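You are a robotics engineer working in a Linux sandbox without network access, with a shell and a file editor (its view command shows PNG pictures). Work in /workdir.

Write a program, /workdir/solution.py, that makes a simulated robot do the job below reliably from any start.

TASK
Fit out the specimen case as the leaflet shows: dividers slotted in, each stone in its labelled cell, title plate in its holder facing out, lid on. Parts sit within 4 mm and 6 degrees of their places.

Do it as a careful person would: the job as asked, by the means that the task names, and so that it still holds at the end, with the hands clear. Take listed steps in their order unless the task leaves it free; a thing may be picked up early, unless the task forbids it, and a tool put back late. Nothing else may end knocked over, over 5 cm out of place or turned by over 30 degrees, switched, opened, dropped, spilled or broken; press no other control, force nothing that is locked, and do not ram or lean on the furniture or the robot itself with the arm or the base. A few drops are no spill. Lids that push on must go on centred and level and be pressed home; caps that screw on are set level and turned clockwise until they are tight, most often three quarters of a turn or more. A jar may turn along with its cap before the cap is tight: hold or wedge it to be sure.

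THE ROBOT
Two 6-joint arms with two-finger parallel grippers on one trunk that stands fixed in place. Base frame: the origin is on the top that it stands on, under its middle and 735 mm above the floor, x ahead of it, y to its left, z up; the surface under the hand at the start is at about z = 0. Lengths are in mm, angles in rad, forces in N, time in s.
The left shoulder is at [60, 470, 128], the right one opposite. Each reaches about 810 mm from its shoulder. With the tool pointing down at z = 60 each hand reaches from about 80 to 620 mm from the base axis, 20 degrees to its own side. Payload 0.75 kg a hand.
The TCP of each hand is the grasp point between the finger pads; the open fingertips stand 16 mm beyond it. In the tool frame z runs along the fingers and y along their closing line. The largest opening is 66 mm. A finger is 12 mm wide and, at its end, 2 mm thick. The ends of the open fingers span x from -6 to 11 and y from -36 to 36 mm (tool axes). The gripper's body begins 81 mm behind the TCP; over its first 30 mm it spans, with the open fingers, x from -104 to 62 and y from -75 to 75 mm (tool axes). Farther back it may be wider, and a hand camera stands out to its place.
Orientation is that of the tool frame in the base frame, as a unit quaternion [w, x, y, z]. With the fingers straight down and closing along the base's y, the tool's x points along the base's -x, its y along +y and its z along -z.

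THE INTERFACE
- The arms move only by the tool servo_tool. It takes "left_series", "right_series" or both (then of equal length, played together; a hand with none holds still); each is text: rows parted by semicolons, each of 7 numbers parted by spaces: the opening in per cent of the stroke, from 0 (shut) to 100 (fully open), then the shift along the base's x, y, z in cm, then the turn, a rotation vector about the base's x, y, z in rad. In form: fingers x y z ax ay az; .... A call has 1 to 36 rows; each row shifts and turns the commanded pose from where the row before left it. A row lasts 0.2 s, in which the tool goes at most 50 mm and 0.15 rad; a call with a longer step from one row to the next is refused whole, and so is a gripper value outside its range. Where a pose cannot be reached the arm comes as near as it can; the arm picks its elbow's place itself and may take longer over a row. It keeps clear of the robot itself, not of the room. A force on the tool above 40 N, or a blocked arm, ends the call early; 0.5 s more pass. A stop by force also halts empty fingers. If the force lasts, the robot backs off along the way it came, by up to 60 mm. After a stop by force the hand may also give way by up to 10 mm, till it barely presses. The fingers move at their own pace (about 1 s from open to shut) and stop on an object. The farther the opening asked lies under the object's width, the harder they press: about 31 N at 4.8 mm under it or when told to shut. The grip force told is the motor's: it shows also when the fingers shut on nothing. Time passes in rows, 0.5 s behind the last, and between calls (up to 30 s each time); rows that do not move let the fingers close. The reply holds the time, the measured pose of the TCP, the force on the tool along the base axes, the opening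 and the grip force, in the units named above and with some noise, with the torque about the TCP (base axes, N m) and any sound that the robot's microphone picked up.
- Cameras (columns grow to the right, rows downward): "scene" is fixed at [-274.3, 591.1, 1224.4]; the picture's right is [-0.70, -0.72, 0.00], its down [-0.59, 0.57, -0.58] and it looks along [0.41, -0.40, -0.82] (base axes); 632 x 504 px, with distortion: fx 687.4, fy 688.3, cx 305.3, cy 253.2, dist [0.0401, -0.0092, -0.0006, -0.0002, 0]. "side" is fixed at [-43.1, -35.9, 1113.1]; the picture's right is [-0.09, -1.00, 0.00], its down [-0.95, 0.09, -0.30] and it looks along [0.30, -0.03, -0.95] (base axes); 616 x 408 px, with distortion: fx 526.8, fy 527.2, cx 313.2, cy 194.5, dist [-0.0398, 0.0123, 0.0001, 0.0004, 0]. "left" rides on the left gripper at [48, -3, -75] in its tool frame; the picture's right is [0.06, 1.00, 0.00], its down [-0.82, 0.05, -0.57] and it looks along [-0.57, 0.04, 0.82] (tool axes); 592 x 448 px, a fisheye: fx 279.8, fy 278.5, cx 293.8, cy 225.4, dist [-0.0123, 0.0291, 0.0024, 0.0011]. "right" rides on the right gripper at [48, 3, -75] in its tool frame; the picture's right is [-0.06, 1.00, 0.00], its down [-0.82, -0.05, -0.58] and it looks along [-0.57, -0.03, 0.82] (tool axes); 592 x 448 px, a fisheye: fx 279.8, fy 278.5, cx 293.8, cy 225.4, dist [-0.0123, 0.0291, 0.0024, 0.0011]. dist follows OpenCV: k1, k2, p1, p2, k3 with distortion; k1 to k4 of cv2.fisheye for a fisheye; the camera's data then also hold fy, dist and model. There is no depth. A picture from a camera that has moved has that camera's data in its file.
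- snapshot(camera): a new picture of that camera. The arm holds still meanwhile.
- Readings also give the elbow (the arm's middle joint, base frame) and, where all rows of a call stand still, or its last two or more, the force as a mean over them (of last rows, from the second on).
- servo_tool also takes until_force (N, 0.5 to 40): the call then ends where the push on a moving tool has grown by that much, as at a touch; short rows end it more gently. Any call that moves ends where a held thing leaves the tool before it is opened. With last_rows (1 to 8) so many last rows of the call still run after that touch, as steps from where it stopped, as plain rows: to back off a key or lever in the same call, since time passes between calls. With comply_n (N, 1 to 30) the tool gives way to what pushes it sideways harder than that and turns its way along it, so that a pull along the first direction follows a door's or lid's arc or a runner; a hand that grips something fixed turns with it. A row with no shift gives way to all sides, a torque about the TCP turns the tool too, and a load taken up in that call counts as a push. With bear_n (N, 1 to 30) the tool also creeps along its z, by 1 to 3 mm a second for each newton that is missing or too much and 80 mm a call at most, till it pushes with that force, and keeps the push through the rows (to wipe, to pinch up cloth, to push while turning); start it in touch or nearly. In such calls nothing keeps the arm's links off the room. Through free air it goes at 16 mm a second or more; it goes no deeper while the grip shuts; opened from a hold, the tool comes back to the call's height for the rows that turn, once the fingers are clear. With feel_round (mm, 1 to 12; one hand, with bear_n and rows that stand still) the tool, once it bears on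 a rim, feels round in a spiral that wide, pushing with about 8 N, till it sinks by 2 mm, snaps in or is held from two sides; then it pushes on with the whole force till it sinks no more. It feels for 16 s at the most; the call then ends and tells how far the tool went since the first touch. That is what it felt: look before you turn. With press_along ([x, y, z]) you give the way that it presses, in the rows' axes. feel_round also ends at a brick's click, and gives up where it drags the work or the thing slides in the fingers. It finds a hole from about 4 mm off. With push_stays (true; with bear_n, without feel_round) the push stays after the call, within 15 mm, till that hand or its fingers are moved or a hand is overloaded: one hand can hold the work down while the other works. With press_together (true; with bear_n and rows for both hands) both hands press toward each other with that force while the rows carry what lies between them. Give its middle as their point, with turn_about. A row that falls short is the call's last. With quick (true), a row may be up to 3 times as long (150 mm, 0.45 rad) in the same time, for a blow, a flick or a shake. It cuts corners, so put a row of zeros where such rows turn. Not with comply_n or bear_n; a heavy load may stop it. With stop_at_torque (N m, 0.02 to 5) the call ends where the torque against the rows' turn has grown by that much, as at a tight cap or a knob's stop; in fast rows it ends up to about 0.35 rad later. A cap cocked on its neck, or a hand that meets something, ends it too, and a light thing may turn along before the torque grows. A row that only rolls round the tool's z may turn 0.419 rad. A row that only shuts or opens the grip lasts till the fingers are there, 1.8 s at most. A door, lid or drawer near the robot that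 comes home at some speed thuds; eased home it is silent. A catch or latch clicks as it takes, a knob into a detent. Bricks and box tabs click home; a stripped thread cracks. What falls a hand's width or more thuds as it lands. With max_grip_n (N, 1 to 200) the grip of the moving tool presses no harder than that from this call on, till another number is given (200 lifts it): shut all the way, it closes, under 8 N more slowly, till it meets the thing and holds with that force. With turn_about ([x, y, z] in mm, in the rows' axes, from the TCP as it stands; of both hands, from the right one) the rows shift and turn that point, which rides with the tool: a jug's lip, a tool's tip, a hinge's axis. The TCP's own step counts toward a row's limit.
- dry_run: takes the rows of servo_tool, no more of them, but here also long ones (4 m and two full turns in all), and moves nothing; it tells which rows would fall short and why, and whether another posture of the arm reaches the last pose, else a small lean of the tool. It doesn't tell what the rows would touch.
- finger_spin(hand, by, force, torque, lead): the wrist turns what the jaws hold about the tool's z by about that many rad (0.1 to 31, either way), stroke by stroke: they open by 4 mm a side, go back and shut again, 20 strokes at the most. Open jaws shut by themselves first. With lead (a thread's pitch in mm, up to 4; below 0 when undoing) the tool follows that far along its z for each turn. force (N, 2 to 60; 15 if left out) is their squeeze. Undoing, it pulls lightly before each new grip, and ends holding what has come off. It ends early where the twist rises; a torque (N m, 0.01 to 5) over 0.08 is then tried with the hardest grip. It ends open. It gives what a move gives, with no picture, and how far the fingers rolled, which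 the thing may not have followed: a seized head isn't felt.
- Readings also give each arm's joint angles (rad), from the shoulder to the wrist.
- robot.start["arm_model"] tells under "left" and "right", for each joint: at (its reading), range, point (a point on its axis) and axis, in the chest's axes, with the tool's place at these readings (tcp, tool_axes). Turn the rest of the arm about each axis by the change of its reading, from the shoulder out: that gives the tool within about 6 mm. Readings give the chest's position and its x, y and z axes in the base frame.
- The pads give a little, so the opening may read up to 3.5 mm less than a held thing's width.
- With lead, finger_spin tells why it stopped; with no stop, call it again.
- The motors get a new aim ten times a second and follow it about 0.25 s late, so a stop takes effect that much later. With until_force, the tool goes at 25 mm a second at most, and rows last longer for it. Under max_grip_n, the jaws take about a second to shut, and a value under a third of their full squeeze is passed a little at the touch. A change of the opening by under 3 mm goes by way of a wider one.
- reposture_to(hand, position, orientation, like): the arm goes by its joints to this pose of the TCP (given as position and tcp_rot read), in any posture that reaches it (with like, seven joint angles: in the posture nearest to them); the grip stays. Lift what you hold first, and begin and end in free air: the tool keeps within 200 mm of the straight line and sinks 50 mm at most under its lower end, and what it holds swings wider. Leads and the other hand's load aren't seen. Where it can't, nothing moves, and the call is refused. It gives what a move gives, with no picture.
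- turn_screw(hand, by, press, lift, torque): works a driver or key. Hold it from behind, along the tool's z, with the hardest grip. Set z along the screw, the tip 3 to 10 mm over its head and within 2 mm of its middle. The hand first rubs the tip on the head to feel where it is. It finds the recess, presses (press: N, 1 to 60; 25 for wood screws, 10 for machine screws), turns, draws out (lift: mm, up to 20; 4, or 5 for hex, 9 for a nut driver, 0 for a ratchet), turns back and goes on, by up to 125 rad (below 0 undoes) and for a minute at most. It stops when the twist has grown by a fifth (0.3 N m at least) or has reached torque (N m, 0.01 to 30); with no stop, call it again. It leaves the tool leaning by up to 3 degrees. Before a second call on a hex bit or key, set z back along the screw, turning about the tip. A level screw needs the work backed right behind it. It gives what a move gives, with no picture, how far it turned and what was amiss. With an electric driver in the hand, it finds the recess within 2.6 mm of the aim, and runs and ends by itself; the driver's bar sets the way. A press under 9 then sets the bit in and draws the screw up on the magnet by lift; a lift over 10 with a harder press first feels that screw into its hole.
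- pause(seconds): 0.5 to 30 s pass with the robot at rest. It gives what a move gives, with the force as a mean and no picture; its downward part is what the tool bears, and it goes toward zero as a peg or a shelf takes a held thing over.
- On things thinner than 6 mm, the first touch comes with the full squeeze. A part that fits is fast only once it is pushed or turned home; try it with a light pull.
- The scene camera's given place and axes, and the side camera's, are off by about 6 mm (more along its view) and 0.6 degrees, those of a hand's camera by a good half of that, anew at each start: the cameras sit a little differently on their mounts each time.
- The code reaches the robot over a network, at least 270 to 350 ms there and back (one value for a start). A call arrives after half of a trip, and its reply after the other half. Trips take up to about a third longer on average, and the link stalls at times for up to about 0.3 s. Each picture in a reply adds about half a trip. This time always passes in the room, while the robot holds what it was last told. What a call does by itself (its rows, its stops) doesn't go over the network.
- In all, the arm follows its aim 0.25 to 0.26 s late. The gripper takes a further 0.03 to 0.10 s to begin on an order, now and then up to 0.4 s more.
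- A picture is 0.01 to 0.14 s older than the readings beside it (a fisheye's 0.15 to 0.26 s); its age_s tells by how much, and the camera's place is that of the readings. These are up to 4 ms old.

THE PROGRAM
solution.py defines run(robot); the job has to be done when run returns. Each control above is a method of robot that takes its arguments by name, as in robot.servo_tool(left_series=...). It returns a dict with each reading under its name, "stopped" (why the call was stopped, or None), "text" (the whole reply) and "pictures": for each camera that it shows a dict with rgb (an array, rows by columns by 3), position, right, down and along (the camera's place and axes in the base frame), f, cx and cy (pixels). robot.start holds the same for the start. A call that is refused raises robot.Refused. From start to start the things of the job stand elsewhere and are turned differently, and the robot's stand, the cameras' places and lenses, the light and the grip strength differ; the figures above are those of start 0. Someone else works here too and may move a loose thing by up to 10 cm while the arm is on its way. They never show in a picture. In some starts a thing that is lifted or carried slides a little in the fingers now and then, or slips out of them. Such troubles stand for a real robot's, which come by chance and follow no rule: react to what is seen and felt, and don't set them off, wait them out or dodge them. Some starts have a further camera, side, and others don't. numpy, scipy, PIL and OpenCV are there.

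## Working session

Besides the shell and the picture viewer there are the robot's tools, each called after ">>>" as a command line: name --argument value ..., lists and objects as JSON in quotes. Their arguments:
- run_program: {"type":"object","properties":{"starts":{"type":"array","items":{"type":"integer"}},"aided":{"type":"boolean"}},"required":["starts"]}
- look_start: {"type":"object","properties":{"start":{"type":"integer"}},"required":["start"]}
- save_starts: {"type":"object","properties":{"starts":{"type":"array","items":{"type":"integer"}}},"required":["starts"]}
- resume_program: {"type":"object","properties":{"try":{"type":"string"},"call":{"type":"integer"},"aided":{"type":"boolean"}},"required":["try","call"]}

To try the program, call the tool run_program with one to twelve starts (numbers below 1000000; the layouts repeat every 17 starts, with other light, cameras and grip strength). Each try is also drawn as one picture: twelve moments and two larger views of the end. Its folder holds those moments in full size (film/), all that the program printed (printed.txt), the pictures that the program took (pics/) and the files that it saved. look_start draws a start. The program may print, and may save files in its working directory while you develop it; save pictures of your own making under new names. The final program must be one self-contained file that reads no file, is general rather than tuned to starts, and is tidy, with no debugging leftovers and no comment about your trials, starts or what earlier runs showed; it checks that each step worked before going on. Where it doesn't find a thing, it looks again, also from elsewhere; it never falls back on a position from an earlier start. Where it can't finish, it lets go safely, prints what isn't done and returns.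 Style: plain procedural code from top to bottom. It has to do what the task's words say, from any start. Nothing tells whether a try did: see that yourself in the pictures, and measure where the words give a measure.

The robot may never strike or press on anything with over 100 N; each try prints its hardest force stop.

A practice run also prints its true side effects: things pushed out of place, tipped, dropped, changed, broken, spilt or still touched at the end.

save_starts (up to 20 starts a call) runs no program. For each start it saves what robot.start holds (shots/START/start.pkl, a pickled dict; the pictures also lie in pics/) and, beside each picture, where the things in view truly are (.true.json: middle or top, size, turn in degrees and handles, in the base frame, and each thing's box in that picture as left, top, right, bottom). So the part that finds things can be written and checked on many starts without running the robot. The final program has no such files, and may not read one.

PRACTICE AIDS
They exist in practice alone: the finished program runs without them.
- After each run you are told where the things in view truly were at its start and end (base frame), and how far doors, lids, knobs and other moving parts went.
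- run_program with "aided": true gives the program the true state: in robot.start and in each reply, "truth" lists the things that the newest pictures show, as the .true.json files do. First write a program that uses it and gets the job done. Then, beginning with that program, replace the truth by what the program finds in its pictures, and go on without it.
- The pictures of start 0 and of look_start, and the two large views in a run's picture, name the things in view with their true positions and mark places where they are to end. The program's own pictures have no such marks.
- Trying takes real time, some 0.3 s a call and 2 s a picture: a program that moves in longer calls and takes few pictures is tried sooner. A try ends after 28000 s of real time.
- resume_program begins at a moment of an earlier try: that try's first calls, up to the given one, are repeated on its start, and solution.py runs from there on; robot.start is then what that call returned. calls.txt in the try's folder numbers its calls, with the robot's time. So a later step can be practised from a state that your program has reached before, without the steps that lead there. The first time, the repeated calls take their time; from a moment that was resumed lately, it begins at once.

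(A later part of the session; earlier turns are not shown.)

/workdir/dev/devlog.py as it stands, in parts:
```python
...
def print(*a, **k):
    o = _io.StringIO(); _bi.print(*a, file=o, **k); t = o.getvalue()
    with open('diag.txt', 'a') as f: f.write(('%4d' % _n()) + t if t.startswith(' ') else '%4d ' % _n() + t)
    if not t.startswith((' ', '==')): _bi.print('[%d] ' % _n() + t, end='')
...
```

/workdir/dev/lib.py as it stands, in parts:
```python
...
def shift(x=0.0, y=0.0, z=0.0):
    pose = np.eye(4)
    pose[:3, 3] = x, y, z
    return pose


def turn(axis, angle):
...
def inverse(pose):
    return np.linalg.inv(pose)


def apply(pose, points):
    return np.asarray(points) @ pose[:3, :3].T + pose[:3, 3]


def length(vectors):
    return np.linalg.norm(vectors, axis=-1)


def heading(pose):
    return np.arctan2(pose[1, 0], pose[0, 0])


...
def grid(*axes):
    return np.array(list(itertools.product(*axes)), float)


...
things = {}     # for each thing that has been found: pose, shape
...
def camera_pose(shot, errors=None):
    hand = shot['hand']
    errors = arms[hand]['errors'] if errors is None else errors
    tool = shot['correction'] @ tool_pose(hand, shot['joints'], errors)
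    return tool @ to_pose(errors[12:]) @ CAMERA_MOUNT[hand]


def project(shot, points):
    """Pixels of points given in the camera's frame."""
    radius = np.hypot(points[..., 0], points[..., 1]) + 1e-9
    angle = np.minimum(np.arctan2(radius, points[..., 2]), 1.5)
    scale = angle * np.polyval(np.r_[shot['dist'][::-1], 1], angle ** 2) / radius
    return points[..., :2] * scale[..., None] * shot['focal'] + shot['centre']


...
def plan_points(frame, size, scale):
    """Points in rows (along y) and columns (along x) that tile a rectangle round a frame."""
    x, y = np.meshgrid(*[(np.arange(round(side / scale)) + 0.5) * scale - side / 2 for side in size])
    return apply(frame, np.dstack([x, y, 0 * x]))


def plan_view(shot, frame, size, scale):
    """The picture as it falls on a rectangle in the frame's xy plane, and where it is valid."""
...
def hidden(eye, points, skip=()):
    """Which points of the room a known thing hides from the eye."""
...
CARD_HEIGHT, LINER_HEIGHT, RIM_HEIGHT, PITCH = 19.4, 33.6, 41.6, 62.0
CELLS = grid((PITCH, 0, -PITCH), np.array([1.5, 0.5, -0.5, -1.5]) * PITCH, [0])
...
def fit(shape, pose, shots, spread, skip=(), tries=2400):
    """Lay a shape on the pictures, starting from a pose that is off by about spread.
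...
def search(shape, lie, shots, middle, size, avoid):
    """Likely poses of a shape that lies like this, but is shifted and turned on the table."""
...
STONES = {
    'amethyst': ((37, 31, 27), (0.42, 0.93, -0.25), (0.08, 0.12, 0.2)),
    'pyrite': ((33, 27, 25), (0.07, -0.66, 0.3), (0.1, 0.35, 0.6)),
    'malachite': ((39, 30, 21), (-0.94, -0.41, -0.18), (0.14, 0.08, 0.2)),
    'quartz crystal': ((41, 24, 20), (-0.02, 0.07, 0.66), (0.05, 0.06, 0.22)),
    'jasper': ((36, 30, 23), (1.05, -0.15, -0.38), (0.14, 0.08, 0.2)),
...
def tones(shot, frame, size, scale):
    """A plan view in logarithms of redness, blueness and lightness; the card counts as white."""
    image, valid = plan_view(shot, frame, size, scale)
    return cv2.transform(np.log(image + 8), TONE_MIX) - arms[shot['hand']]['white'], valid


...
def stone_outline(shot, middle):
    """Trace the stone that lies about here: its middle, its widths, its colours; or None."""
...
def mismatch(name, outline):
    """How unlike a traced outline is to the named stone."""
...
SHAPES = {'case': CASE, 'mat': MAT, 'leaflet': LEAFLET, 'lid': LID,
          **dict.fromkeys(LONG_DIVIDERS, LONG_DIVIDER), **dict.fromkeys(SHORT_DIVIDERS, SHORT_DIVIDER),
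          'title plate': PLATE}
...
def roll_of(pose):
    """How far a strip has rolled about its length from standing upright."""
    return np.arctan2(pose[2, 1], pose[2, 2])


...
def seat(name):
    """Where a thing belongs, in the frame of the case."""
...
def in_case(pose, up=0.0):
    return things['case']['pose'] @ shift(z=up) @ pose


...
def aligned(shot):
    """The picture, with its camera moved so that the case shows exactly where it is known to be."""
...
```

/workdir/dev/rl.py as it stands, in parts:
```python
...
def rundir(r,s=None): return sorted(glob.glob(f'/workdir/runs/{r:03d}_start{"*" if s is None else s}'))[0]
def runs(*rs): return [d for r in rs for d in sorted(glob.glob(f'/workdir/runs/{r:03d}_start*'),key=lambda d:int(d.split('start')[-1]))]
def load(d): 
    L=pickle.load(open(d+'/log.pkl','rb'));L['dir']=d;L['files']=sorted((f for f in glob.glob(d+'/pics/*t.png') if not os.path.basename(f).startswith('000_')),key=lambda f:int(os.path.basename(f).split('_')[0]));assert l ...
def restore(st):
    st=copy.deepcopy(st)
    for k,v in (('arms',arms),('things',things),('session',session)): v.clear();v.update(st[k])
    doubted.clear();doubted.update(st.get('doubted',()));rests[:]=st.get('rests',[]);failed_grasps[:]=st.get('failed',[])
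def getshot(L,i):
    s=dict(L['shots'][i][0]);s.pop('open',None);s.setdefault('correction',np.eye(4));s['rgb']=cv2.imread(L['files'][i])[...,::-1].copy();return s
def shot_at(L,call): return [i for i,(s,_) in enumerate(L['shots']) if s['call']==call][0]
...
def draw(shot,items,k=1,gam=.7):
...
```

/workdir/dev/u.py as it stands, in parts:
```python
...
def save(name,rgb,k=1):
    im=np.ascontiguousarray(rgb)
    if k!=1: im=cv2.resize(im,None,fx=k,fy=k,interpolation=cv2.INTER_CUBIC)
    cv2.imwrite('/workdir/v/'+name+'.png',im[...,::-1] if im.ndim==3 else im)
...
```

View /workdir/v/a.png

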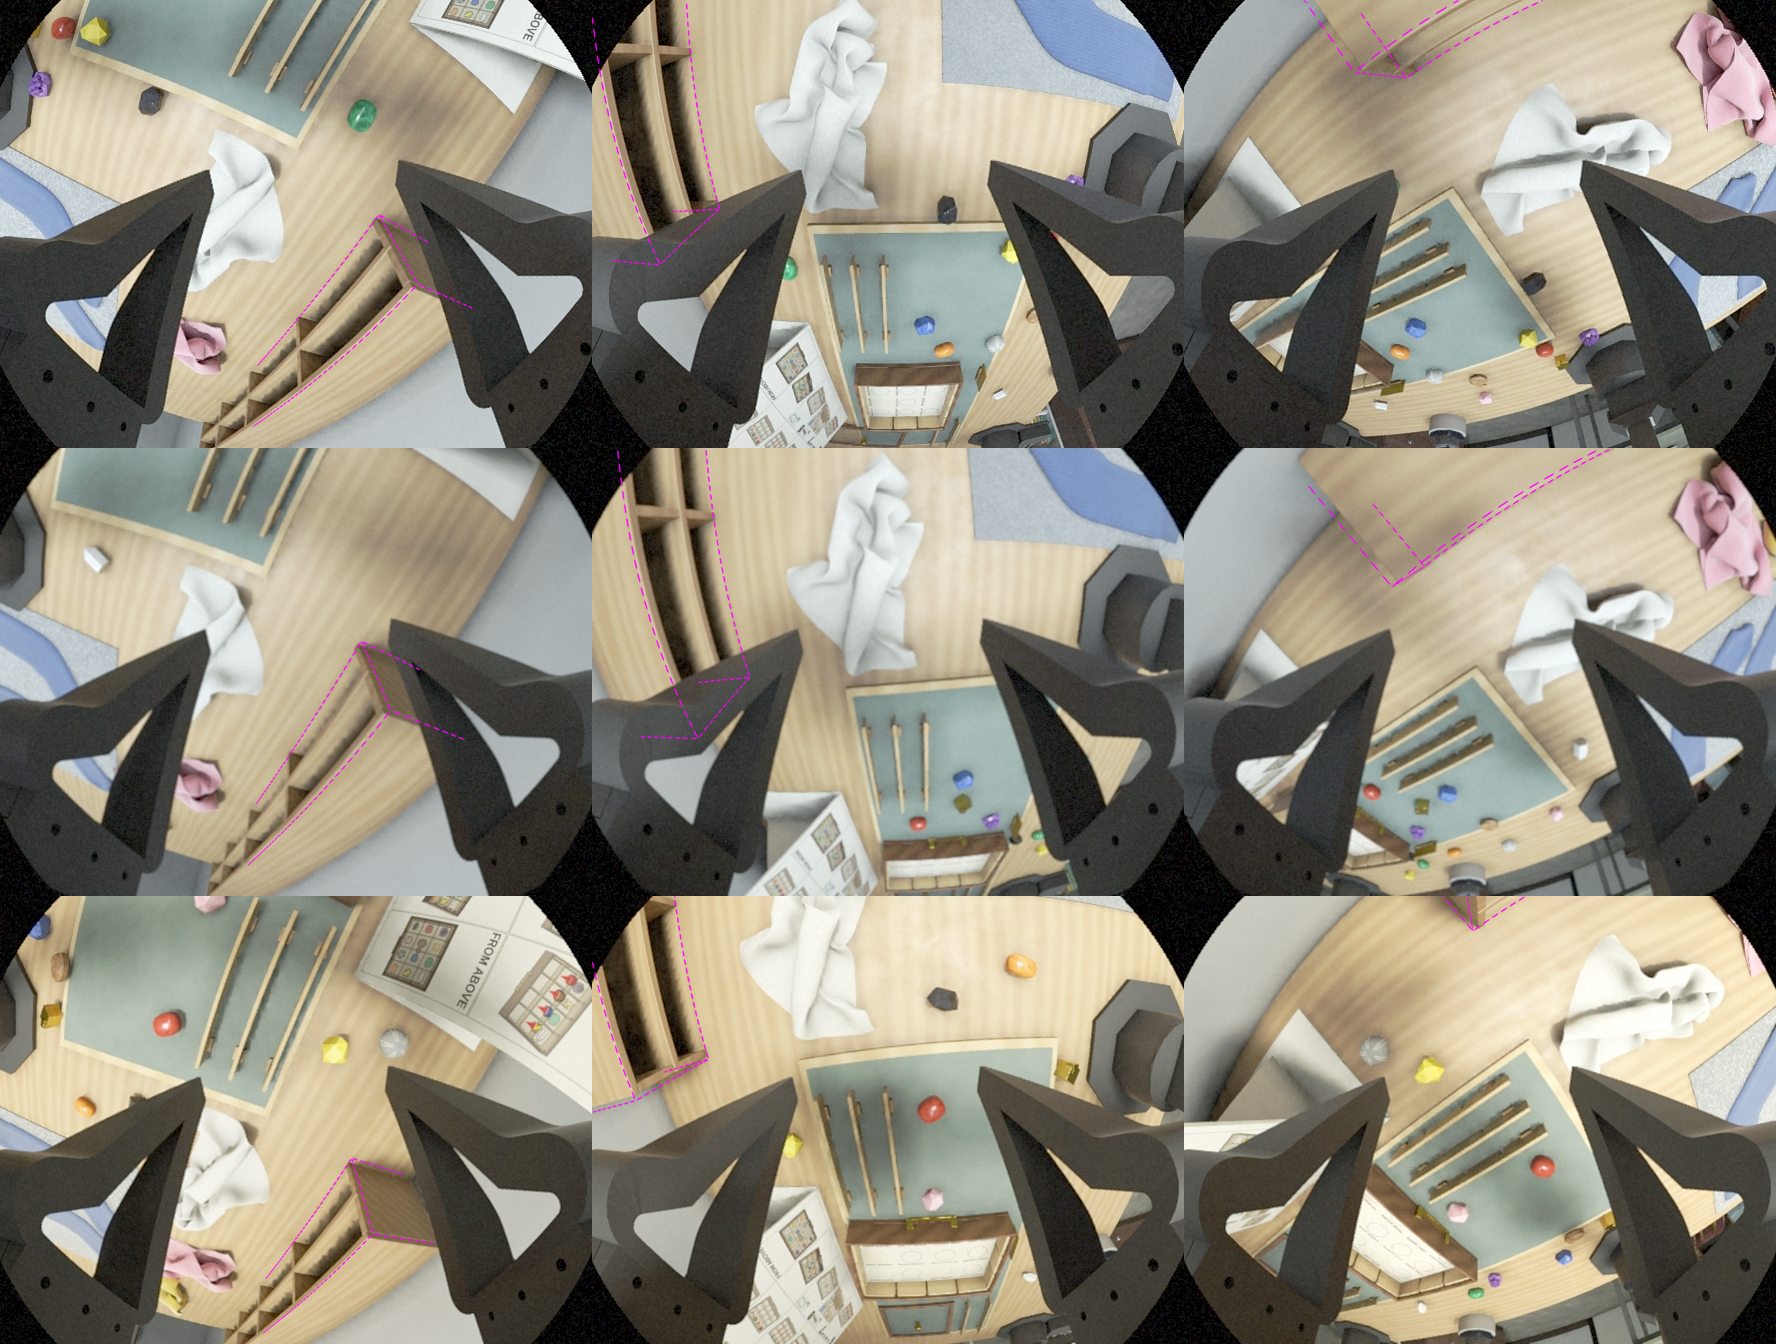

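```bash
cd /workdir/runs; for d in 011* 012* 015*; do echo -n "$d: "; grep -E "find title| title [0-9]| title match|side" $d/diag.txt | head -4 | tr -s ' ' | tr '\n' '|'; echo; done; cat ../dev/k3.py; cat ../dev/k4.py
```

```text
011_start10:  78 find title plate 0.72 [244. -33. 25.] -90|
011_start3:  78 find title plate 0.75 [ 248. -130. 25.] -90| shots = [look(hand, middle + (*aside, 0), middle + (*aside, 270) + (-40, 0, 0), things)|
011_start9:  78 find title plate 0.75 [245. -34. 26.] -91|
012_start11:  78 find title plate 0.74 [245. -29. 24.] -90|
012_start12:  78 find title plate 0.78 [250. -30. 25.] -90|
012_start13:  78 find title plate 0.78 [245. -31. 24.] -90|
012_start14:  78 find title plate 0.81 [247. -31. 25.] -91|
012_start15:  78 find title plate 0.72 [ 243. -130. 24.] -90|
012_start16:  78 find title plate 0.8 [246. -31. 25.] -91|
012_start3:  156 find title plate 0.74 [ 246. -131. 25.] -90|
012_start6:  78 find title plate 0.81 [191. -32. 25.] -90|
012_start9:  78 find title plate 0.83 [246. -33. 24.] -90|
015_start17:  78 find title plate 0.71 [248. -81. 24.] -91| 105 title 0.2| 105 title match 1.0 0.47| 114 title 0.03|
015_start20:  78 find title plate 0.77 [ 247. -130. 25.] -90| 97 title 0.29| 97 title match 1.0 0.47|
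015_start23:  78 find title plate 0.74 [191. -31. 25.] -90| 87 title 0.12| 87 title match 1.0 0.41| 96 title 0.03|
015_start25:  78 find title plate 0.74 [ 240. -128. 24.] -89| 92 title 0.27| 92 title match 1.0 0.44| 101 title 0.03|
015_start26:  78 find title plate 0.83 [246. -33. 25.] -90| 93 title 0.3| 93 title match 1.0 0.52| 103 title 0.04|
015_start28:  78 find title plate 0.84 [244. -30. 24.] -90| 98 title 0.26| 98 title match 1.0 0.48|
015_start29:  78 find title plate 0.79 [250. -31. 25.] -90| 137 title 0.29| 137 title match 1.0 0.37| 147 title 0.05|
015_start32:  78 find title plate 0.78 [ 244. -130. 25.] -90| 90 title 0.2| 90 title match 1.0 0.48|
015_start33:  78 find title plate 0.84 [247. -31. 24.] -90| 106 title 0.2| 106 title match 1.0 0.51| 116 title 0.02|
from rl import *
import collections,io,contextlib
tiles=[];D=collections.defaultdict(list)
for d in runs(12):
    L=load(d);ms={m[0]:m for m in L['marks']}
    for n in STONES:
        if n not in ms or 'seat' not in ms[n][2]['things'].get(n,{}): continue
        i=[k for k,(s,_) in enumerate(L['shots']) if s['call']<=ms[n][1]][-1];restore(ms[n][2]);s=getshot(L,i)
        with contextlib.redirect_stdout(io.StringIO()): s=aligned(s)
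        P=in_case(seat(n));o=stone_outline(s,P[:3,3])
        im=np.uint8(255*(plan_view(s,shift(*P[:3,3]),(80,80),.6)[0]/255)**.7)
        if o:
            e=apply(inverse(P),o['middle']);D[n].append(np.r_[e[:2],o['tone'],mismatch(n,o)])
            cv2.polylines(im,[np.int32((o['hull']+(o['middle']-P[:3,3])[:2]+40)/.6)],True,(255,0,0))
        tiles.append(cv2.putText(im,'%s %s'%(d.split('start')[1],o and round(mismatch(n,o),1)),(2,14),0,.45,(255,0,255)))
for n,a in D.items(): a=np.array(a);print(n,len(a),'off',length(a[:,:2]).round(1),'tone',a[:,2:5].mean(0),STONES[n][1])
u.save('a',u.grid(tiles,12))
from rl import *
import re
tiles=[]
for d in runs(11,12):
    L=load(d);ms={m[0]:m for m in L['marks']};session.pop('title',None);T=None
    if 'title plate' not in ms: continue
    c0=ms['carnelian'][1]
    print(d[-12:])
    for line in open(d+'/diag.txt'):
        c=int(line[:4]) if line[:4].strip().isdigit() else 0
        if c>c0 and c<=ms['title plate'][1] and (line[4:].startswith('   title') or ("seen by" in line and ',' in line and 0)):
            i=shot_at(L,c);restore(L['shots'][i][1]);s=getshot(L,i)
            if T is not None: session['title']=T
            P=things['title plate']['pose']
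            if T is not None: P=in_case(seat('title plate'));s=aligned(s)
            things['title plate']['pose'],q=fit(PLATE,P,[s],(2,1,2,0,1,.7),['title plate'])
            title_turn(s);T=session.get('title');ink=title_ink(s);print('    ',np.median(ink[12:24].max(axis=0)))
            F=things['title plate']['pose']@shift(y=-1.5)@turn('x',np.pi/2)
            tiles+=[np.uint8(255*(plan_view(s,F,(76,36),.25)[0][::-1]/255)**.7)]
u.save('a',u.grid(tiles,5))
```

```bash
cd /workdir/dev; export OMP_NUM_THREADS=1; cat > k8.py <<'E'
from rl import *
import collections,io,contextlib
tiles=[];D=collections.defaultdict(list);E=[]
def feat(s,n):
    P=in_case(seat(n))
    view,valid=tones(s,P@shift(z=3),(24,24),1.0)
    r=length(plan_points(np.eye(4),(24,24),1.0))
    # blank card in the cell's corners
    card,cv=tones(s,in_case(shift(*CELLS[list(STONES).index(n)])),(52,52),1.0)
    top=card[cv];top=top[top[:,2]>=np.percentile(top[:,2],70)]
    t=view[valid&(r<9)]
    if len(t)<100: return None
    return np.median(t,axis=0)-np.array([0,0,np.median(top[:,2])]),t.std(0)
for d in runs(11,12):
    L=load(d);ms={m[0]:m for m in L['marks']};names=list(STONES)
    for k,n in enumerate(names):
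        if n not in ms or 'seat' not in ms[n][2]['things'].get(n,{}): continue
        i=[k for k,(s,_) in enumerate(L['shots']) if s['call']<=ms[n][1]][-1];restore(ms[n][2]);s=getshot(L,i)
        try:
            with contextlib.redirect_stdout(io.StringIO()): s=aligned(s)
        except Trouble: print('no align',d,n);continue
        f=feat(s,n)
        if f is None: print('hidden',d,n);continue
        D[n].append(np.r_[f[0],f[1]])
        for m in names[k+1:]:
            P=in_case(seat(m))
            if length(P[:3,3]-in_case(seat(n))[:3,3])<65 and (g:=feat(s,m)): E.append(np.r_[g[0],g[1]])
        if len(D[n])<=4: tiles.append((k,len(D[n]),np.uint8(255*(plan_view(s,in_case(seat(n)),(80,80),.6)[0]/255)**.7)))
for n,a in D.items(): a=np.array(a);print('%-15s'%n,len(a),a.mean(0),a.std(0)[:3],'min std',a[:,5].min().round(3),STONES[n][1])
E=np.array(E);print('empty',len(E),np.percentile(E,[0,5,50,95,100],axis=0))
u.save('a',u.grid([t[2] for t in sorted(tiles,key=lambda t:(t[1],t[0]))],12))
E
python k8.py
```

```text
amethyst        11 [ 0.47  0.94 -0.88  0.08  0.14  0.31] [0.03 0.03 0.15] min std 0.246 (0.42, 0.93, -0.25)
pyrite          9 [ 0.12 -0.84 -0.64  0.03  0.08  0.17] [0.04 0.16 0.4 ] min std 0.072 (0.07, -0.66, 0.3)
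malachite       11 [-0.9  -0.39 -0.58  0.24  0.12  0.37] [0.09 0.04 0.17] min std 0.209 (-0.94, -0.41, -0.18)
quartz crystal  11 [-0.04  0.06  0.1   0.02  0.02  0.24] [0.01 0.01 0.04] min std 0.139 (-0.02, 0.07, 0.66)
jasper          9 [ 1.03 -0.13 -0.56  0.3   0.11  0.42] [0.07 0.03 0.09] min std 0.32 (1.05, -0.15, -0.38)
ammonite        10 [ 0.26 -0.23 -0.22  0.03  0.04  0.14] [0.02 0.05 0.13] min std 0.088 (0.23, -0.25, 0.07)
sodalite        10 [-0.34  0.68 -0.29  0.05  0.06  0.16] [0.02 0.04 0.14] min std 0.109 (-0.36, 0.7, -0.06)
sulphur         10 [ 0.05 -0.99  0.05  0.01  0.12  0.14] [0.01 0.1  0.04] min std 0.079 (0.04, -0.96, 0.38)
obsidian        9 [-0.01  0.1  -1.39  0.05  0.07  0.32] [0.01 0.02 0.13] min std 0.221 (-0.02, 0.11, -0.94)
rose quartz     9 [0.26 0.15 0.15 0.05 0.02 0.19] [0.06 0.02 0.1 ] min std 0.074 (0.18, 0.14, 0.59)
sea urchin      10 [-0.04  0.05 -0.13  0.02  0.02  0.16] [0.01 0.02 0.08] min std 0.1 (-0.04, 0.06, 0.47)
carnelian       10 [ 0.63 -0.87 -0.19  0.15  0.3   0.31] [0.05 0.02 0.07] min std 0.28 (0.51, -0.86, 0.03)
empty 149 [[-0.01 -0.09 -0.24  0.    0.    0.01]
 [-0.   -0.07 -0.08  0.    0.    0.02]
 [ 0.01 -0.03 -0.02  0.01  0.01  0.04]
 [ 0.02 -0.01  0.01  0.04  0.07  0.26]
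 [ 0.03 -0.    0.02  0.06  0.11  0.44]]
```

View /workdir/v/a.png

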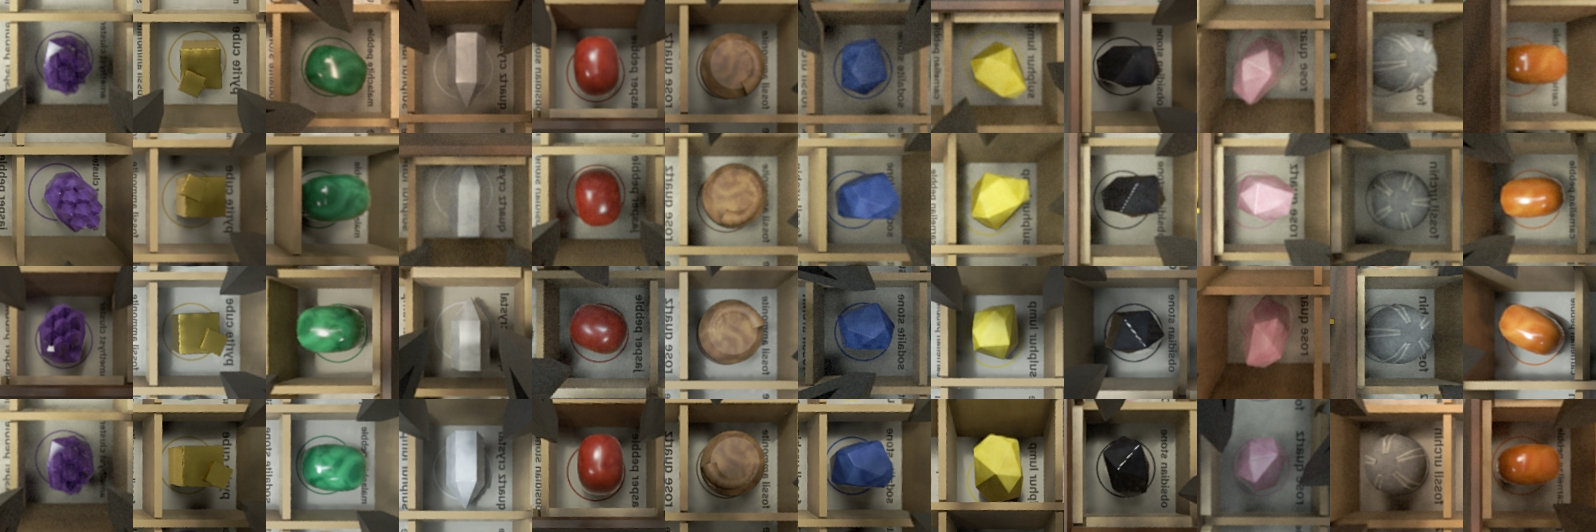

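```bash
cd /workdir/dev; export OMP_NUM_THREADS=1; cat > k9.py <<'E'
from rl import *
import collections,io,contextlib,sys
CASE_TINTS=np.array([(0.01,-0.04),(0.07,-0.16),(0.13,-0.3),(0.2,-0.45)])
def trace_in_case(name, shot):
    size, tone, variation = STONES[name]
    frame = things['case']['pose'] @ shift(z=0.7 * size[2])
    view, valid = tones(shot, frame, (180, 240), 1)
    points = plan_points(frame, (180, 240), 1)
    view = cv2.GaussianBlur(view, (0, 0), 1.5)
    view[..., 2] -= np.percentile(view[valid, 2], 75) - 0.35
    like = np.exp(-0.5 * length((view - tone) / np.add(variation, (0, 0, 0.3))) ** 2)
    plain = np.exp(-0.5 * length((view[..., None, :2] - CASE_TINTS) / (0.04, 0.07)) ** 2).max(axis=2)
    like = like / (like + plain + 0.03) * valid
    for other in STONES:
        if other != name and 'seat' in things.get(other,{}):
            like[length((points - things[other]['pose'][:3, 3])[..., :2]) < 24] = 0
    score = cv2.GaussianBlur(like, (0, 0), 7)
    best = points[np.unravel_index(score.argmax(), score.shape)]
    w = like * (length(points - best) < 23)
    middle = np.average(points.reshape(-1,3), axis=0, weights=w.ravel()+1e-9)
    return score.max(), middle, like
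D=collections.defaultdict(list);F=collections.defaultdict(list);tiles=[]
for d in runs(11,12):
    L=load(d);ms={m[0]:m for m in L['marks']};names=list(STONES)
    for k,n in enumerate(names):
        if n not in ms or 'seat' not in ms[n][2]['things'].get(n,{}): continue
        i=[k for k,(s,_) in enumerate(L['shots']) if s['call']<=ms[n][1]][-1];restore(ms[n][2]);s=getshot(L,i)
        sc,m,like=trace_in_case(n,s);e=apply(inverse(in_case(seat(n))),m)[:2]
        D[n].append((sc,length(e)))
        if sc<.5 or length(e)>12: print(d[-10:],n,round(sc,2),e);tiles+=[np.uint8(like*255),np.uint8(255*(plan_view(s,in_case(shift(z=15)),(180,240),1)[0]/255)**.7)]
        for m in names[k+1:]:
            F[m].append(trace_in_case(m,s)[0])
for n in D: a=np.array(D[n]);print('%-15s'%n,'score',np.sort(a[:,0])[[0,1,-1]],'off',np.sort(a[:,1])[[0,-2,-1]],'false',np.percentile(F[n] or [0],[50,90,100]))
if tiles:u.save('a',u.grid(tiles[:32],8))
E
python k9.py
```

```text
011_start3 amethyst 0.49 [-1.83 -0.21]
011_start9 quartz crystal 0.49 [-1.07 -2.27]
012_start3 quartz crystal 0.43 [-0.31  2.21]
012_start3 sea urchin 0.4 [3.22 2.55]
012_start9 quartz crystal 0.5 [-2.32 -3.39]
12_start12 quartz crystal 0.49 [-1.69 -1.13]
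12_start12 sea urchin 0.42 [-0.51 -2.83]
amethyst        score [0.49 0.54 0.81] off [1.37 5.52 7.56] false [0. 0. 0.]
pyrite          score [0.79 0.82 0.87] off [1.3  3.77 4.01] false [0.38 0.4  0.4 ]
malachite       score [0.59 0.59 0.81] off [1.46 3.31 4.63] false [0. 0. 0.]
quartz crystal  score [0.43 0.49 0.72] off [0.57 4.19 4.94] false [0.23 0.42 0.49]
jasper          score [0.56 0.62 0.77] off [0.22 2.45 3.31] false [0. 0. 0.]
ammonite        score [0.75 0.86 0.9 ] off [0.72 3.44 3.98] false [0.44 0.69 0.81]
sodalite        score [0.79 0.79 0.83] off [0.45 2.69 3.48] false [0. 0. 0.]
sulphur         score [0.79 0.81 0.86] off [0.32 4.06 4.54] false [0.   0.01 0.03]
obsidian        score [0.5  0.54 0.66] off [0.68 4.71 7.87] false [0.04 0.1  0.16]
rose quartz     score [0.6  0.63 0.85] off [1.79 4.17 4.75] false [0.01 0.07 0.15]
sea urchin      score [0.4  0.42 0.83] off [1.46 4.5  4.9 ] false [0.19 0.34 0.5 ]
carnelian       score [0.59 0.6  0.69] off [0.36 2.3  2.53] false [0.   0.01 0.15]
```

```bash
cd /workdir/dev; export OMP_NUM_THREADS=1; python - <<'E'
s=open('k9.py').read()
a=s.index('CASE_TINTS=');b=s.index('D=collections')
s=s[:a]+'''CARD_TINT=np.array((0.01,-0.03))
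def trace_in_case(name, shot):
    size, tone, variation = STONES[name]
    frame, eye = things['case']['pose'] @ shift(z=0.7 * size[2]), camera_pose(shot)[:3, 3]
    view, valid = tones(shot, frame, (180, 240), 2)
    points = plan_points(frame, (180, 240), 2)
    on_card = eye + (points[valid] - eye) * (eye[2] - CARD_HEIGHT - 1) / (eye[2] - frame[2, 3])
    valid[valid] = ~hidden(eye, on_card, [name])
    valid = cv2.erode(np.uint8(valid), np.ones((3, 3))) > 0
    view = cv2.GaussianBlur(view, (0, 0), 0.7)
    view[..., 2] -= np.percentile(view[valid, 2], 60) - 0.35
    like = np.exp(-0.5 * length((view - tone) / np.add(variation, (0, 0, 0.3))) ** 2)
    plain = np.exp(-0.5 * length((view[..., :2] - CARD_TINT) / (0.035, 0.06)) ** 2)
    like = like / (like + plain + 0.01) * valid
    score = cv2.GaussianBlur(like, (0, 0), 3.5) / np.maximum(cv2.GaussianBlur(1.0 * valid, (0, 0), 3.5), 0.8)
    best = points[np.unravel_index(score.argmax(), score.shape)]
    w = like ** 2 * (length(points - best) < 23)
    middle = np.average(points.reshape(-1,3), axis=0, weights=w.ravel()+1e-9)
    return score.max(), middle, like
'''+s[b:].replace('(180,240),1)','(180,240),2)')
open('k9.py','w').write(s)
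E
python k9.py
```

```text
012_start3 quartz crystal 0.45 [0.1  2.33]
12_start12 quartz crystal 0.48 [-1.39 -1.2 ]
12_start12 sea urchin 0.48 [-1.07 -2.95]
12_start13 quartz crystal 0.49 [-2.64  1.18]
amethyst        score [0.62 0.68 0.91] off [1.2  4.06 7.49] false [0. 0. 0.]
pyrite          score [0.91 0.92 0.96] off [1.94 4.   7.48] false [0.43 0.53 0.53]
malachite       score [0.65 0.65 0.88] off [1.56 3.28 4.56] false [0. 0. 0.]
quartz crystal  score [0.45 0.48 0.77] off [0.45 4.74 5.03] false [0.27 0.45 0.5 ]
jasper          score [0.62 0.69 0.84] off [0.37 2.51 3.38] false [0. 0. 0.]
ammonite        score [0.92 0.94 0.96] off [0.38 2.94 3.52] false [0.09 0.21 0.28]
sodalite        score [0.82 0.83 0.86] off [0.38 2.7  3.27] false [0. 0. 0.]
sulphur         score [0.84 0.86 0.91] off [0.35 3.94 4.46] false [0. 0. 0.]
obsidian        score [0.51 0.57 0.72] off [0.85 5.   7.74] false [0.12 0.22 0.3 ]
rose quartz     score [0.75 0.76 0.91] off [1.65 4.39 4.42] false [0.03 0.08 0.2 ]
sea urchin      score [0.48 0.52 0.84] off [1.54 5.21 5.64] false [0.24 0.4  0.52]
carnelian       score [0.64 0.69 0.79] off [0.59 2.19 3.29] false [0. 0. 0.]
```

```bash
cd /workdir/dev; export OMP_NUM_THREADS=1; cat > k10.py <<'E'
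from rl import *
import collections,re
D=collections.defaultdict(list)
for d in runs(11,12,15):
    L=load(d)
    for line in open(d+'/diag.txt'):
        m=re.match(r'\s*(\d+)\s+confirm ([a-z ]+) (\S+)$',line.rstrip())
        if m and m[2] in STONES:
            i=shot_at(L,int(m[1]));restore(L['shots'][i][1]);s=getshot(L,i);n=m[2]
            o=stone_outline(s,things[n]['pose'][:3,3])
            if not o: print(d[-11:],m[1],n,'none');continue
            c={k:mismatch(k,o) for k in STONES};oth=min((v,k) for k,v in c.items() if k!=n)
            D[n].append((c[n],oth[0]-c[n]))
            if oth[0]-c[n]<2.5 or c[n]>5: print(d[-11:],m[1],n,round(c[n],1),oth[1],round(oth[0],1),o['tone'],o['widths'].min().round(),o['widths'].max().round())
for n,a in D.items(): a=np.array(a);print('%-15s'%n,len(a),np.sort(a[:,0])[[len(a)//2,-2,-1]],np.sort(a[:,1])[[0,1,len(a)//2]])
E
python k10.py
```

```text
/011_start3 254 pyrite 4.0 carnelian 4.9 [ 0.16 -0.91 -0.19] 30.0 40.0
/011_start9 538 pyrite 1.7 sulphur 2.3 [ 0.09 -0.8   0.39] 26.0 35.0
011_start10 356 pyrite 1.8 sulphur 2.9 [ 0.1  -0.82  0.66] 27.0 34.0
011_start10 367 pyrite 1.6 sulphur 2.7 [ 0.11 -0.82  0.39] 26.0 34.0
011_start10 550 sea urchin -0.1 quartz crystal 2.1 [-0.03  0.04  0.59] 36.0 41.0
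/012_start3 306 pyrite 4.4 sulphur 4.2 [ 0.13 -0.89 -0.04] 31.0 39.0
/012_start3 400 pyrite 1.6 sulphur 2.9 [ 0.06 -0.69  0.55] 28.0 33.0
/012_start3 531 sulphur 1.4 pyrite 3.1 [ 0.06 -1.    0.64] 32.0 42.0
/012_start6 218 pyrite 2.2 carnelian 4.1 [ 0.14 -0.82 -0.05] 27.0 36.0
/012_start6 231 pyrite 1.8 sulphur 2.7 [ 0.1  -0.8   0.21] 27.0 36.0
/012_start6 372 sulphur 0.7 pyrite 3.1 [ 0.05 -1.04  0.21] 30.0 37.0
/012_start6 391 sulphur 0.7 pyrite 1.9 [ 0.04 -0.91  0.25] 29.0 35.0
/012_start9 241 pyrite 5.1 carnelian 8.7 [ 0.23 -0.81 -1.04] 29.0 37.0
/012_start9 369 pyrite 1.6 sulphur 2.4 [ 0.07 -0.75  0.38] 26.0 36.0
/012_start9 394 pyrite 1.9 sulphur 2.0 [ 0.09 -0.8   0.27] 27.0 39.0
/012_start9 500 sulphur 1.7 pyrite 3.1 [ 0.07 -1.14  0.19] 31.0 40.0
012_start11 299 pyrite 1.9 sulphur 3.3 [ 0.12 -0.84  0.13] 27.0 36.0
012_start11 413 sulphur 0.7 pyrite 2.8 [ 0.06 -1.03  0.24] 30.0 37.0
012_start12 325 pyrite none
012_start12 355 pyrite 1.5 sulphur 2.8 [ 0.06 -0.68  0.45] 28.0 33.0
012_start12 371 pyrite 1.5 sulphur 3.6 [ 0.04 -0.6   0.48] 28.0 32.0
012_start12 387 pyrite 1.5 sulphur 3.4 [ 0.06 -0.61  0.46] 28.0 32.0
012_start12 398 pyrite 1.6 sulphur 2.3 [ 0.08 -0.82  0.21] 27.0 35.0
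012_start12 516 sulphur 2.5 pyrite 3.6 [ 0.07 -1.13 -0.  ] 30.0 37.0
012_start13 260 pyrite 1.9 sulphur 2.4 [ 0.13 -0.84  0.4 ] 28.0 36.0
012_start13 286 pyrite 2.6 carnelian 4.9 [ 0.18 -0.84 -0.23] 26.0 34.0
012_start13 515 sulphur 0.9 pyrite 3.3 [ 0.04 -1.02  0.62] 31.0 37.0
012_start14 311 pyrite 1.9 sulphur 2.3 [ 0.08 -0.8   0.57] 27.0 36.0
012_start14 322 pyrite 3.5 quartz crystal 4.4 [-0.01 -0.12  0.84] 26.0 35.0
012_start15 291 sulphur 0.6 pyrite 2.8 [ 0.05 -0.96  0.51] 30.0 38.0
012_start16 224 pyrite 1.7 sulphur 2.1 [ 0.1  -0.83  0.49] 27.0 34.0
012_start16 257 pyrite 1.7 sulphur 2.2 [ 0.09 -0.82  0.55] 27.0 35.0
012_start16 289 pyrite none
012_start16 306 pyrite none
012_start16 330 pyrite 1.7 sulphur 2.3 [ 0.09 -0.83  0.53] 26.0 35.0
012_start16 359 pyrite 1.7 sulphur 2.2 [ 0.1  -0.85  0.45] 26.0 35.0
012_start16 386 pyrite 1.7 sulphur 2.3 [ 0.09 -0.82  0.53] 27.0 35.0
012_start16 415 pyrite 1.7 sulphur 2.3 [ 0.09 -0.81  0.54] 27.0 35.0
012_start16 512 sulphur 1.6 pyrite 3.3 [ 0.06 -1.12  0.11] 30.0 37.0
012_start16 543 rose quartz 5.2 pyrite 7.3 [0.36 0.15 0.07] 30.0 42.0
012_start16 559 sea urchin 5.6 obsidian 7.9 [-0.05  0.03 -0.17] 35.0 38.0
015_start29 118 pyrite 5.3 quartz crystal 5.0 [ 0.01 -0.05  1.1 ] 30.0 39.0
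amethyst        26 [1.28 2.21 2.73] [ 9.26  9.92 10.51]
pyrite          41 [1.93 5.14 5.31] [-0.32 -0.27  1.29]
malachite       12 [1.43 1.83 1.98] [10.93 11.15 11.91]
quartz crystal  13 [0.52 1.   1.98] [2.56 3.14 3.97]
jasper          29 [0.72 1.25 1.79] [11.42 11.46 11.84]
ammonite        16 [0.76 2.36 2.71] [5.96 6.73 8.58]
sodalite        10 [0.88 1.25 1.34] [ 9.32  9.4  10.21]
sulphur         11 [0.92 1.66 2.54] [1.01 1.2  2.06]
obsidian        21 [0.95 2.1  2.35] [4.68 5.32 5.68]
rose quartz     18 [0.75 2.75 5.19] [2.12 3.22 4.4 ]
sea urchin      11 [0.09 3.1  5.63] [2.15 2.22 4.43]
carnelian       10 [1.22 1.68 2.38] [5.93 6.63 7.07]
```

```bash
cd /workdir/dev; export OMP_NUM_THREADS=1; cat > n1.py <<'E'
from rl import *
import sys
ims=[]
for d in runs(15):
    L=load(d)
    for name,calls,mid in L['notes']:
        i=shot_at(L,calls[0]);restore(L['shots'][i][1]);s=getshot(L,i)
        im=np.uint8(255*(plan_view(s,shift(*mid[:2],20),(320,320),1.25)[0]/255)**.7)
        ims.append(cv2.putText(im,'%s %s %d'%(d.split('start')[1],name[:12],calls[0]),(3,14),0,.5,(255,0,255),2))
u.save('a',u.grid(ims,6))
E
python n1.py
```

```text
(no output)
```

View /workdir/v/a.png

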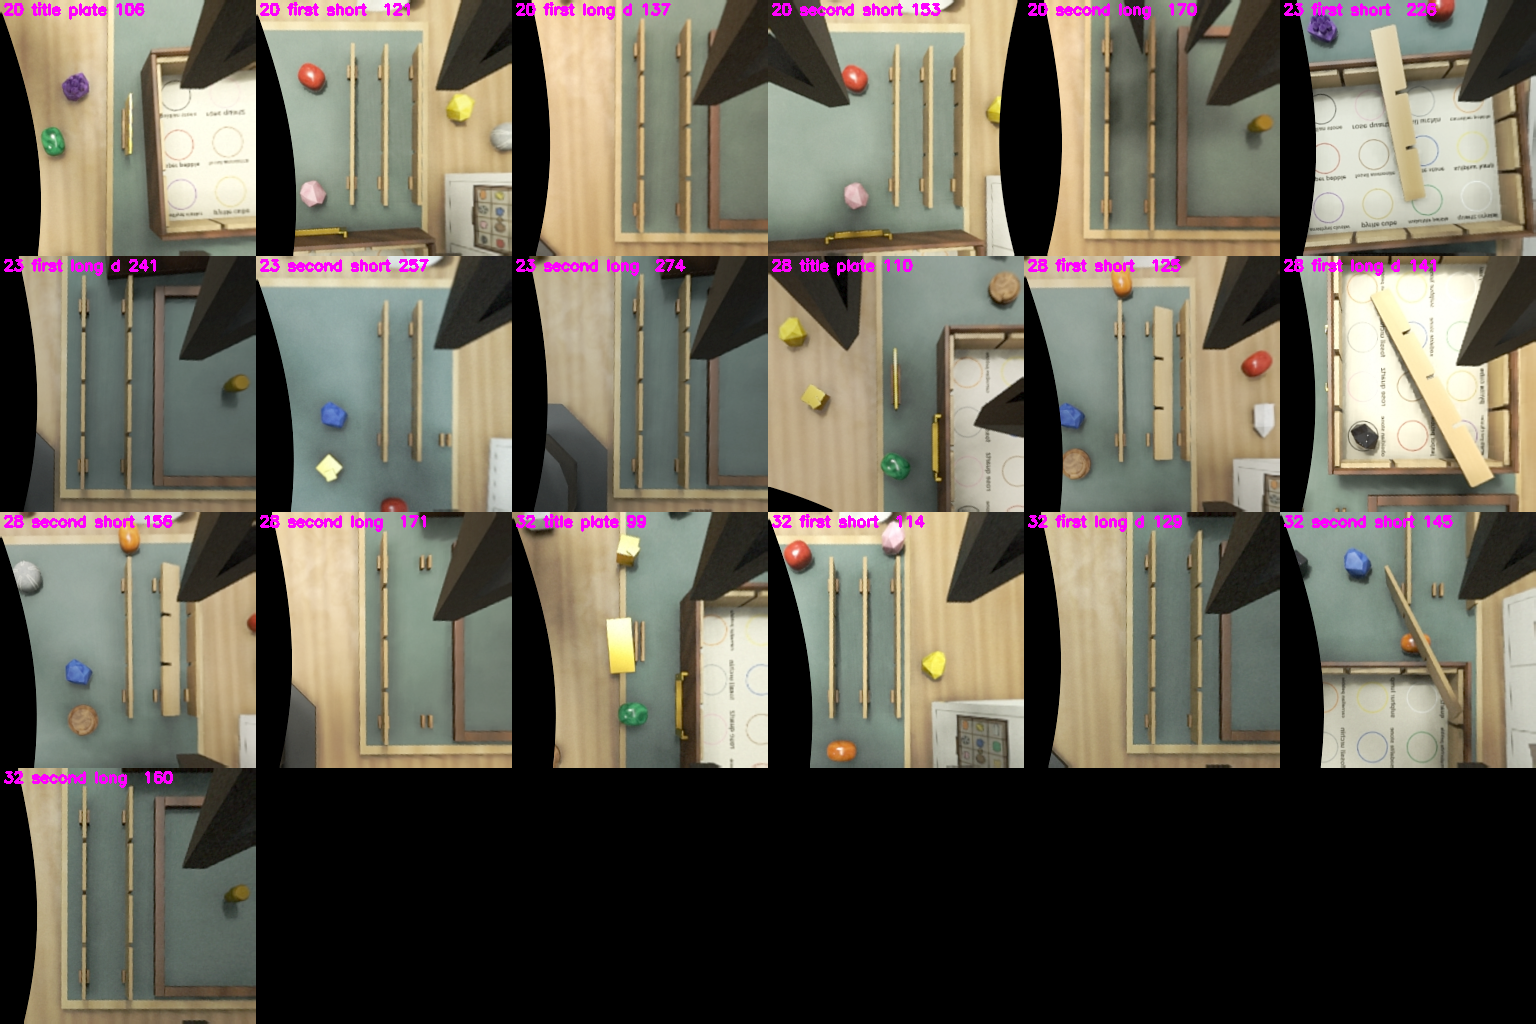

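```bash
cd /workdir/dev; export OMP_NUM_THREADS=1; cat > n2.py <<'E'
from rl import *
import sys
def find_fallen(name, shots, middle, size):
    shape = SHAPES[name]
    known = [other for other in things if other not in (name, 'mat', *doubted)]
    avoid = [other for other in known if other != 'case']
    skip = [other for other in things if other not in known]
    poses=[]
    t=time.time()
    for level in (12, 24, 38, 52, 64):
        for roll in (0, np.pi / 2):
            poses += search(shape, shift(z=level) @ turn('x', roll), shots, middle, size, avoid)[:NP]
    t1=time.time()
    spread=np.array((6,5,5,15,5,5))
    for keep, tries, scale in ((10,2400,1), (5,2400,.7), (3,2400,.3)):
        found = sorted((fit(shape, pose, shots, spread*scale, skip, tries) for pose in poses), key=lambda f: -f[1])[:keep]
        print('    ',[round(float(q),2) for _,q in found])
        poses = [pose @ turn('x', roll) for pose, _ in found for roll in ((0,-0.7,.7) if keep==10 else (0,np.pi))]
    print('   ',round(t1-t,1),round(time.time()-t1,1))
    return found[0]
NP=4
ims=[]
for st,k in [(23,0),(28,1),(28,2),(32,0),(32,3),(20,0),(20,1),(23,3)]:
    L=load(rundir(15,st));name,calls,mid=L['notes'][k]
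    restore(L['shots'][shot_at(L,calls[0])][1]);shots=[getshot(L,shot_at(L,c)) for c in calls[:3]]
    pose,q=find_fallen(name,shots,mid[:2],(400,400))
    print(st,name,round(q,2),pose[:3,3].round(),'head',np.degrees(heading(pose)).round(),'roll',np.degrees(roll_of(pose)).round(),'pitch',np.degrees(np.arcsin(pose[2,0])).round())
    im=draw(shots[0],[(SHAPES[name],pose,(255,0,255))],2);c=np.int32(project(shots[0],apply(inverse(camera_pose(shots[0])),pose[:3,3]))*2).clip(220,670)
    ims.append(im[c[1]-220:c[1]+220,c[0]-220:c[0]+220])
u.save('a',u.grid(ims,4))
E
python n2.py
```

```text
     [0.94, 0.92, 0.81, 0.8, 0.74, 0.73, 0.72, 0.72, 0.72, 0.72]
     [0.94, 0.93, 0.92, 0.92, 0.91]
     [0.94, 0.94, 0.94]
    1.6 3.3
23 first short divider 0.94 [478.  82.  31.] head 85.0 roll -118.0 pitch -1.0
     [0.78, 0.76, 0.76, 0.72, 0.69, 0.66, 0.64, 0.6, 0.6, 0.57]
     [0.94, 0.92, 0.92, 0.78, 0.76]
     [0.95, 0.94, 0.93]
    1.7 3.7
28 first short divider 0.95 [394. -72.  15.] head -0.0 roll 123.0 pitch 0.0
     [0.93, 0.93, 0.88, 0.84, 0.77, 0.75, 0.75, 0.72, 0.71, 0.7]
     [0.94, 0.94, 0.93, 0.92, 0.91]
     [0.94, 0.94, 0.94]
    1.8 3.4
28 first long divider 0.94 [503.  45.  23.] head 89.0 roll 62.0 pitch -1.0
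     [0.89, 0.89, 0.87, 0.87, 0.86, 0.81, 0.75, 0.66, 0.65, 0.64]
     [0.89, 0.89, 0.89, 0.89, 0.89]
     [0.89, 0.89, 0.89]
    1.2 2.6
32 title plate 0.89 [ 220. -126.   11.] head 85.0 roll -93.0 pitch 0.0
     [0.75, 0.7, 0.69, 0.65, 0.63, 0.61, 0.59, 0.59, 0.58, 0.57]
     [0.82, 0.81, 0.79, 0.73, 0.72]
     [0.77, 0.76, 0.73]
    1.6 3.7
32 second short divider 0.77 [498. -75.  37.] head -90.0 roll -69.0 pitch 1.0
     [0.84, 0.81, 0.77, 0.76, 0.72, 0.66, 0.64, 0.64, 0.61, 0.61]
     [0.83, 0.8, 0.78, 0.77, 0.75]
     [0.83, 0.83, 0.8]
    1.2 2.6
20 title plate 0.83 [ 250. -132.   27.] head -90.0 roll -169.0 pitch 1.0
     [0.87, 0.87, 0.85, 0.82, 0.65, 0.64, 0.62, 0.6, 0.6, 0.58]
     [0.87, 0.87, 0.87, 0.87, 0.87]
     [0.87, 0.87, 0.87]
    1.7 4.0
20 first short divider 0.87 [ 483. -349.   21.] head -90.0 roll -0.0 pitch -1.0
     [0.89, 0.83, 0.83, 0.82, 0.8, 0.79, 0.79, 0.74, 0.74, 0.68]
     [0.9, 0.9, 0.83, 0.83, 0.83]
     [0.9, 0.9, 0.9]
    1.8 5.1
23 second long divider 0.9 [291. 345.  11.] head -89.0 roll -128.0 pitch -0.0
```

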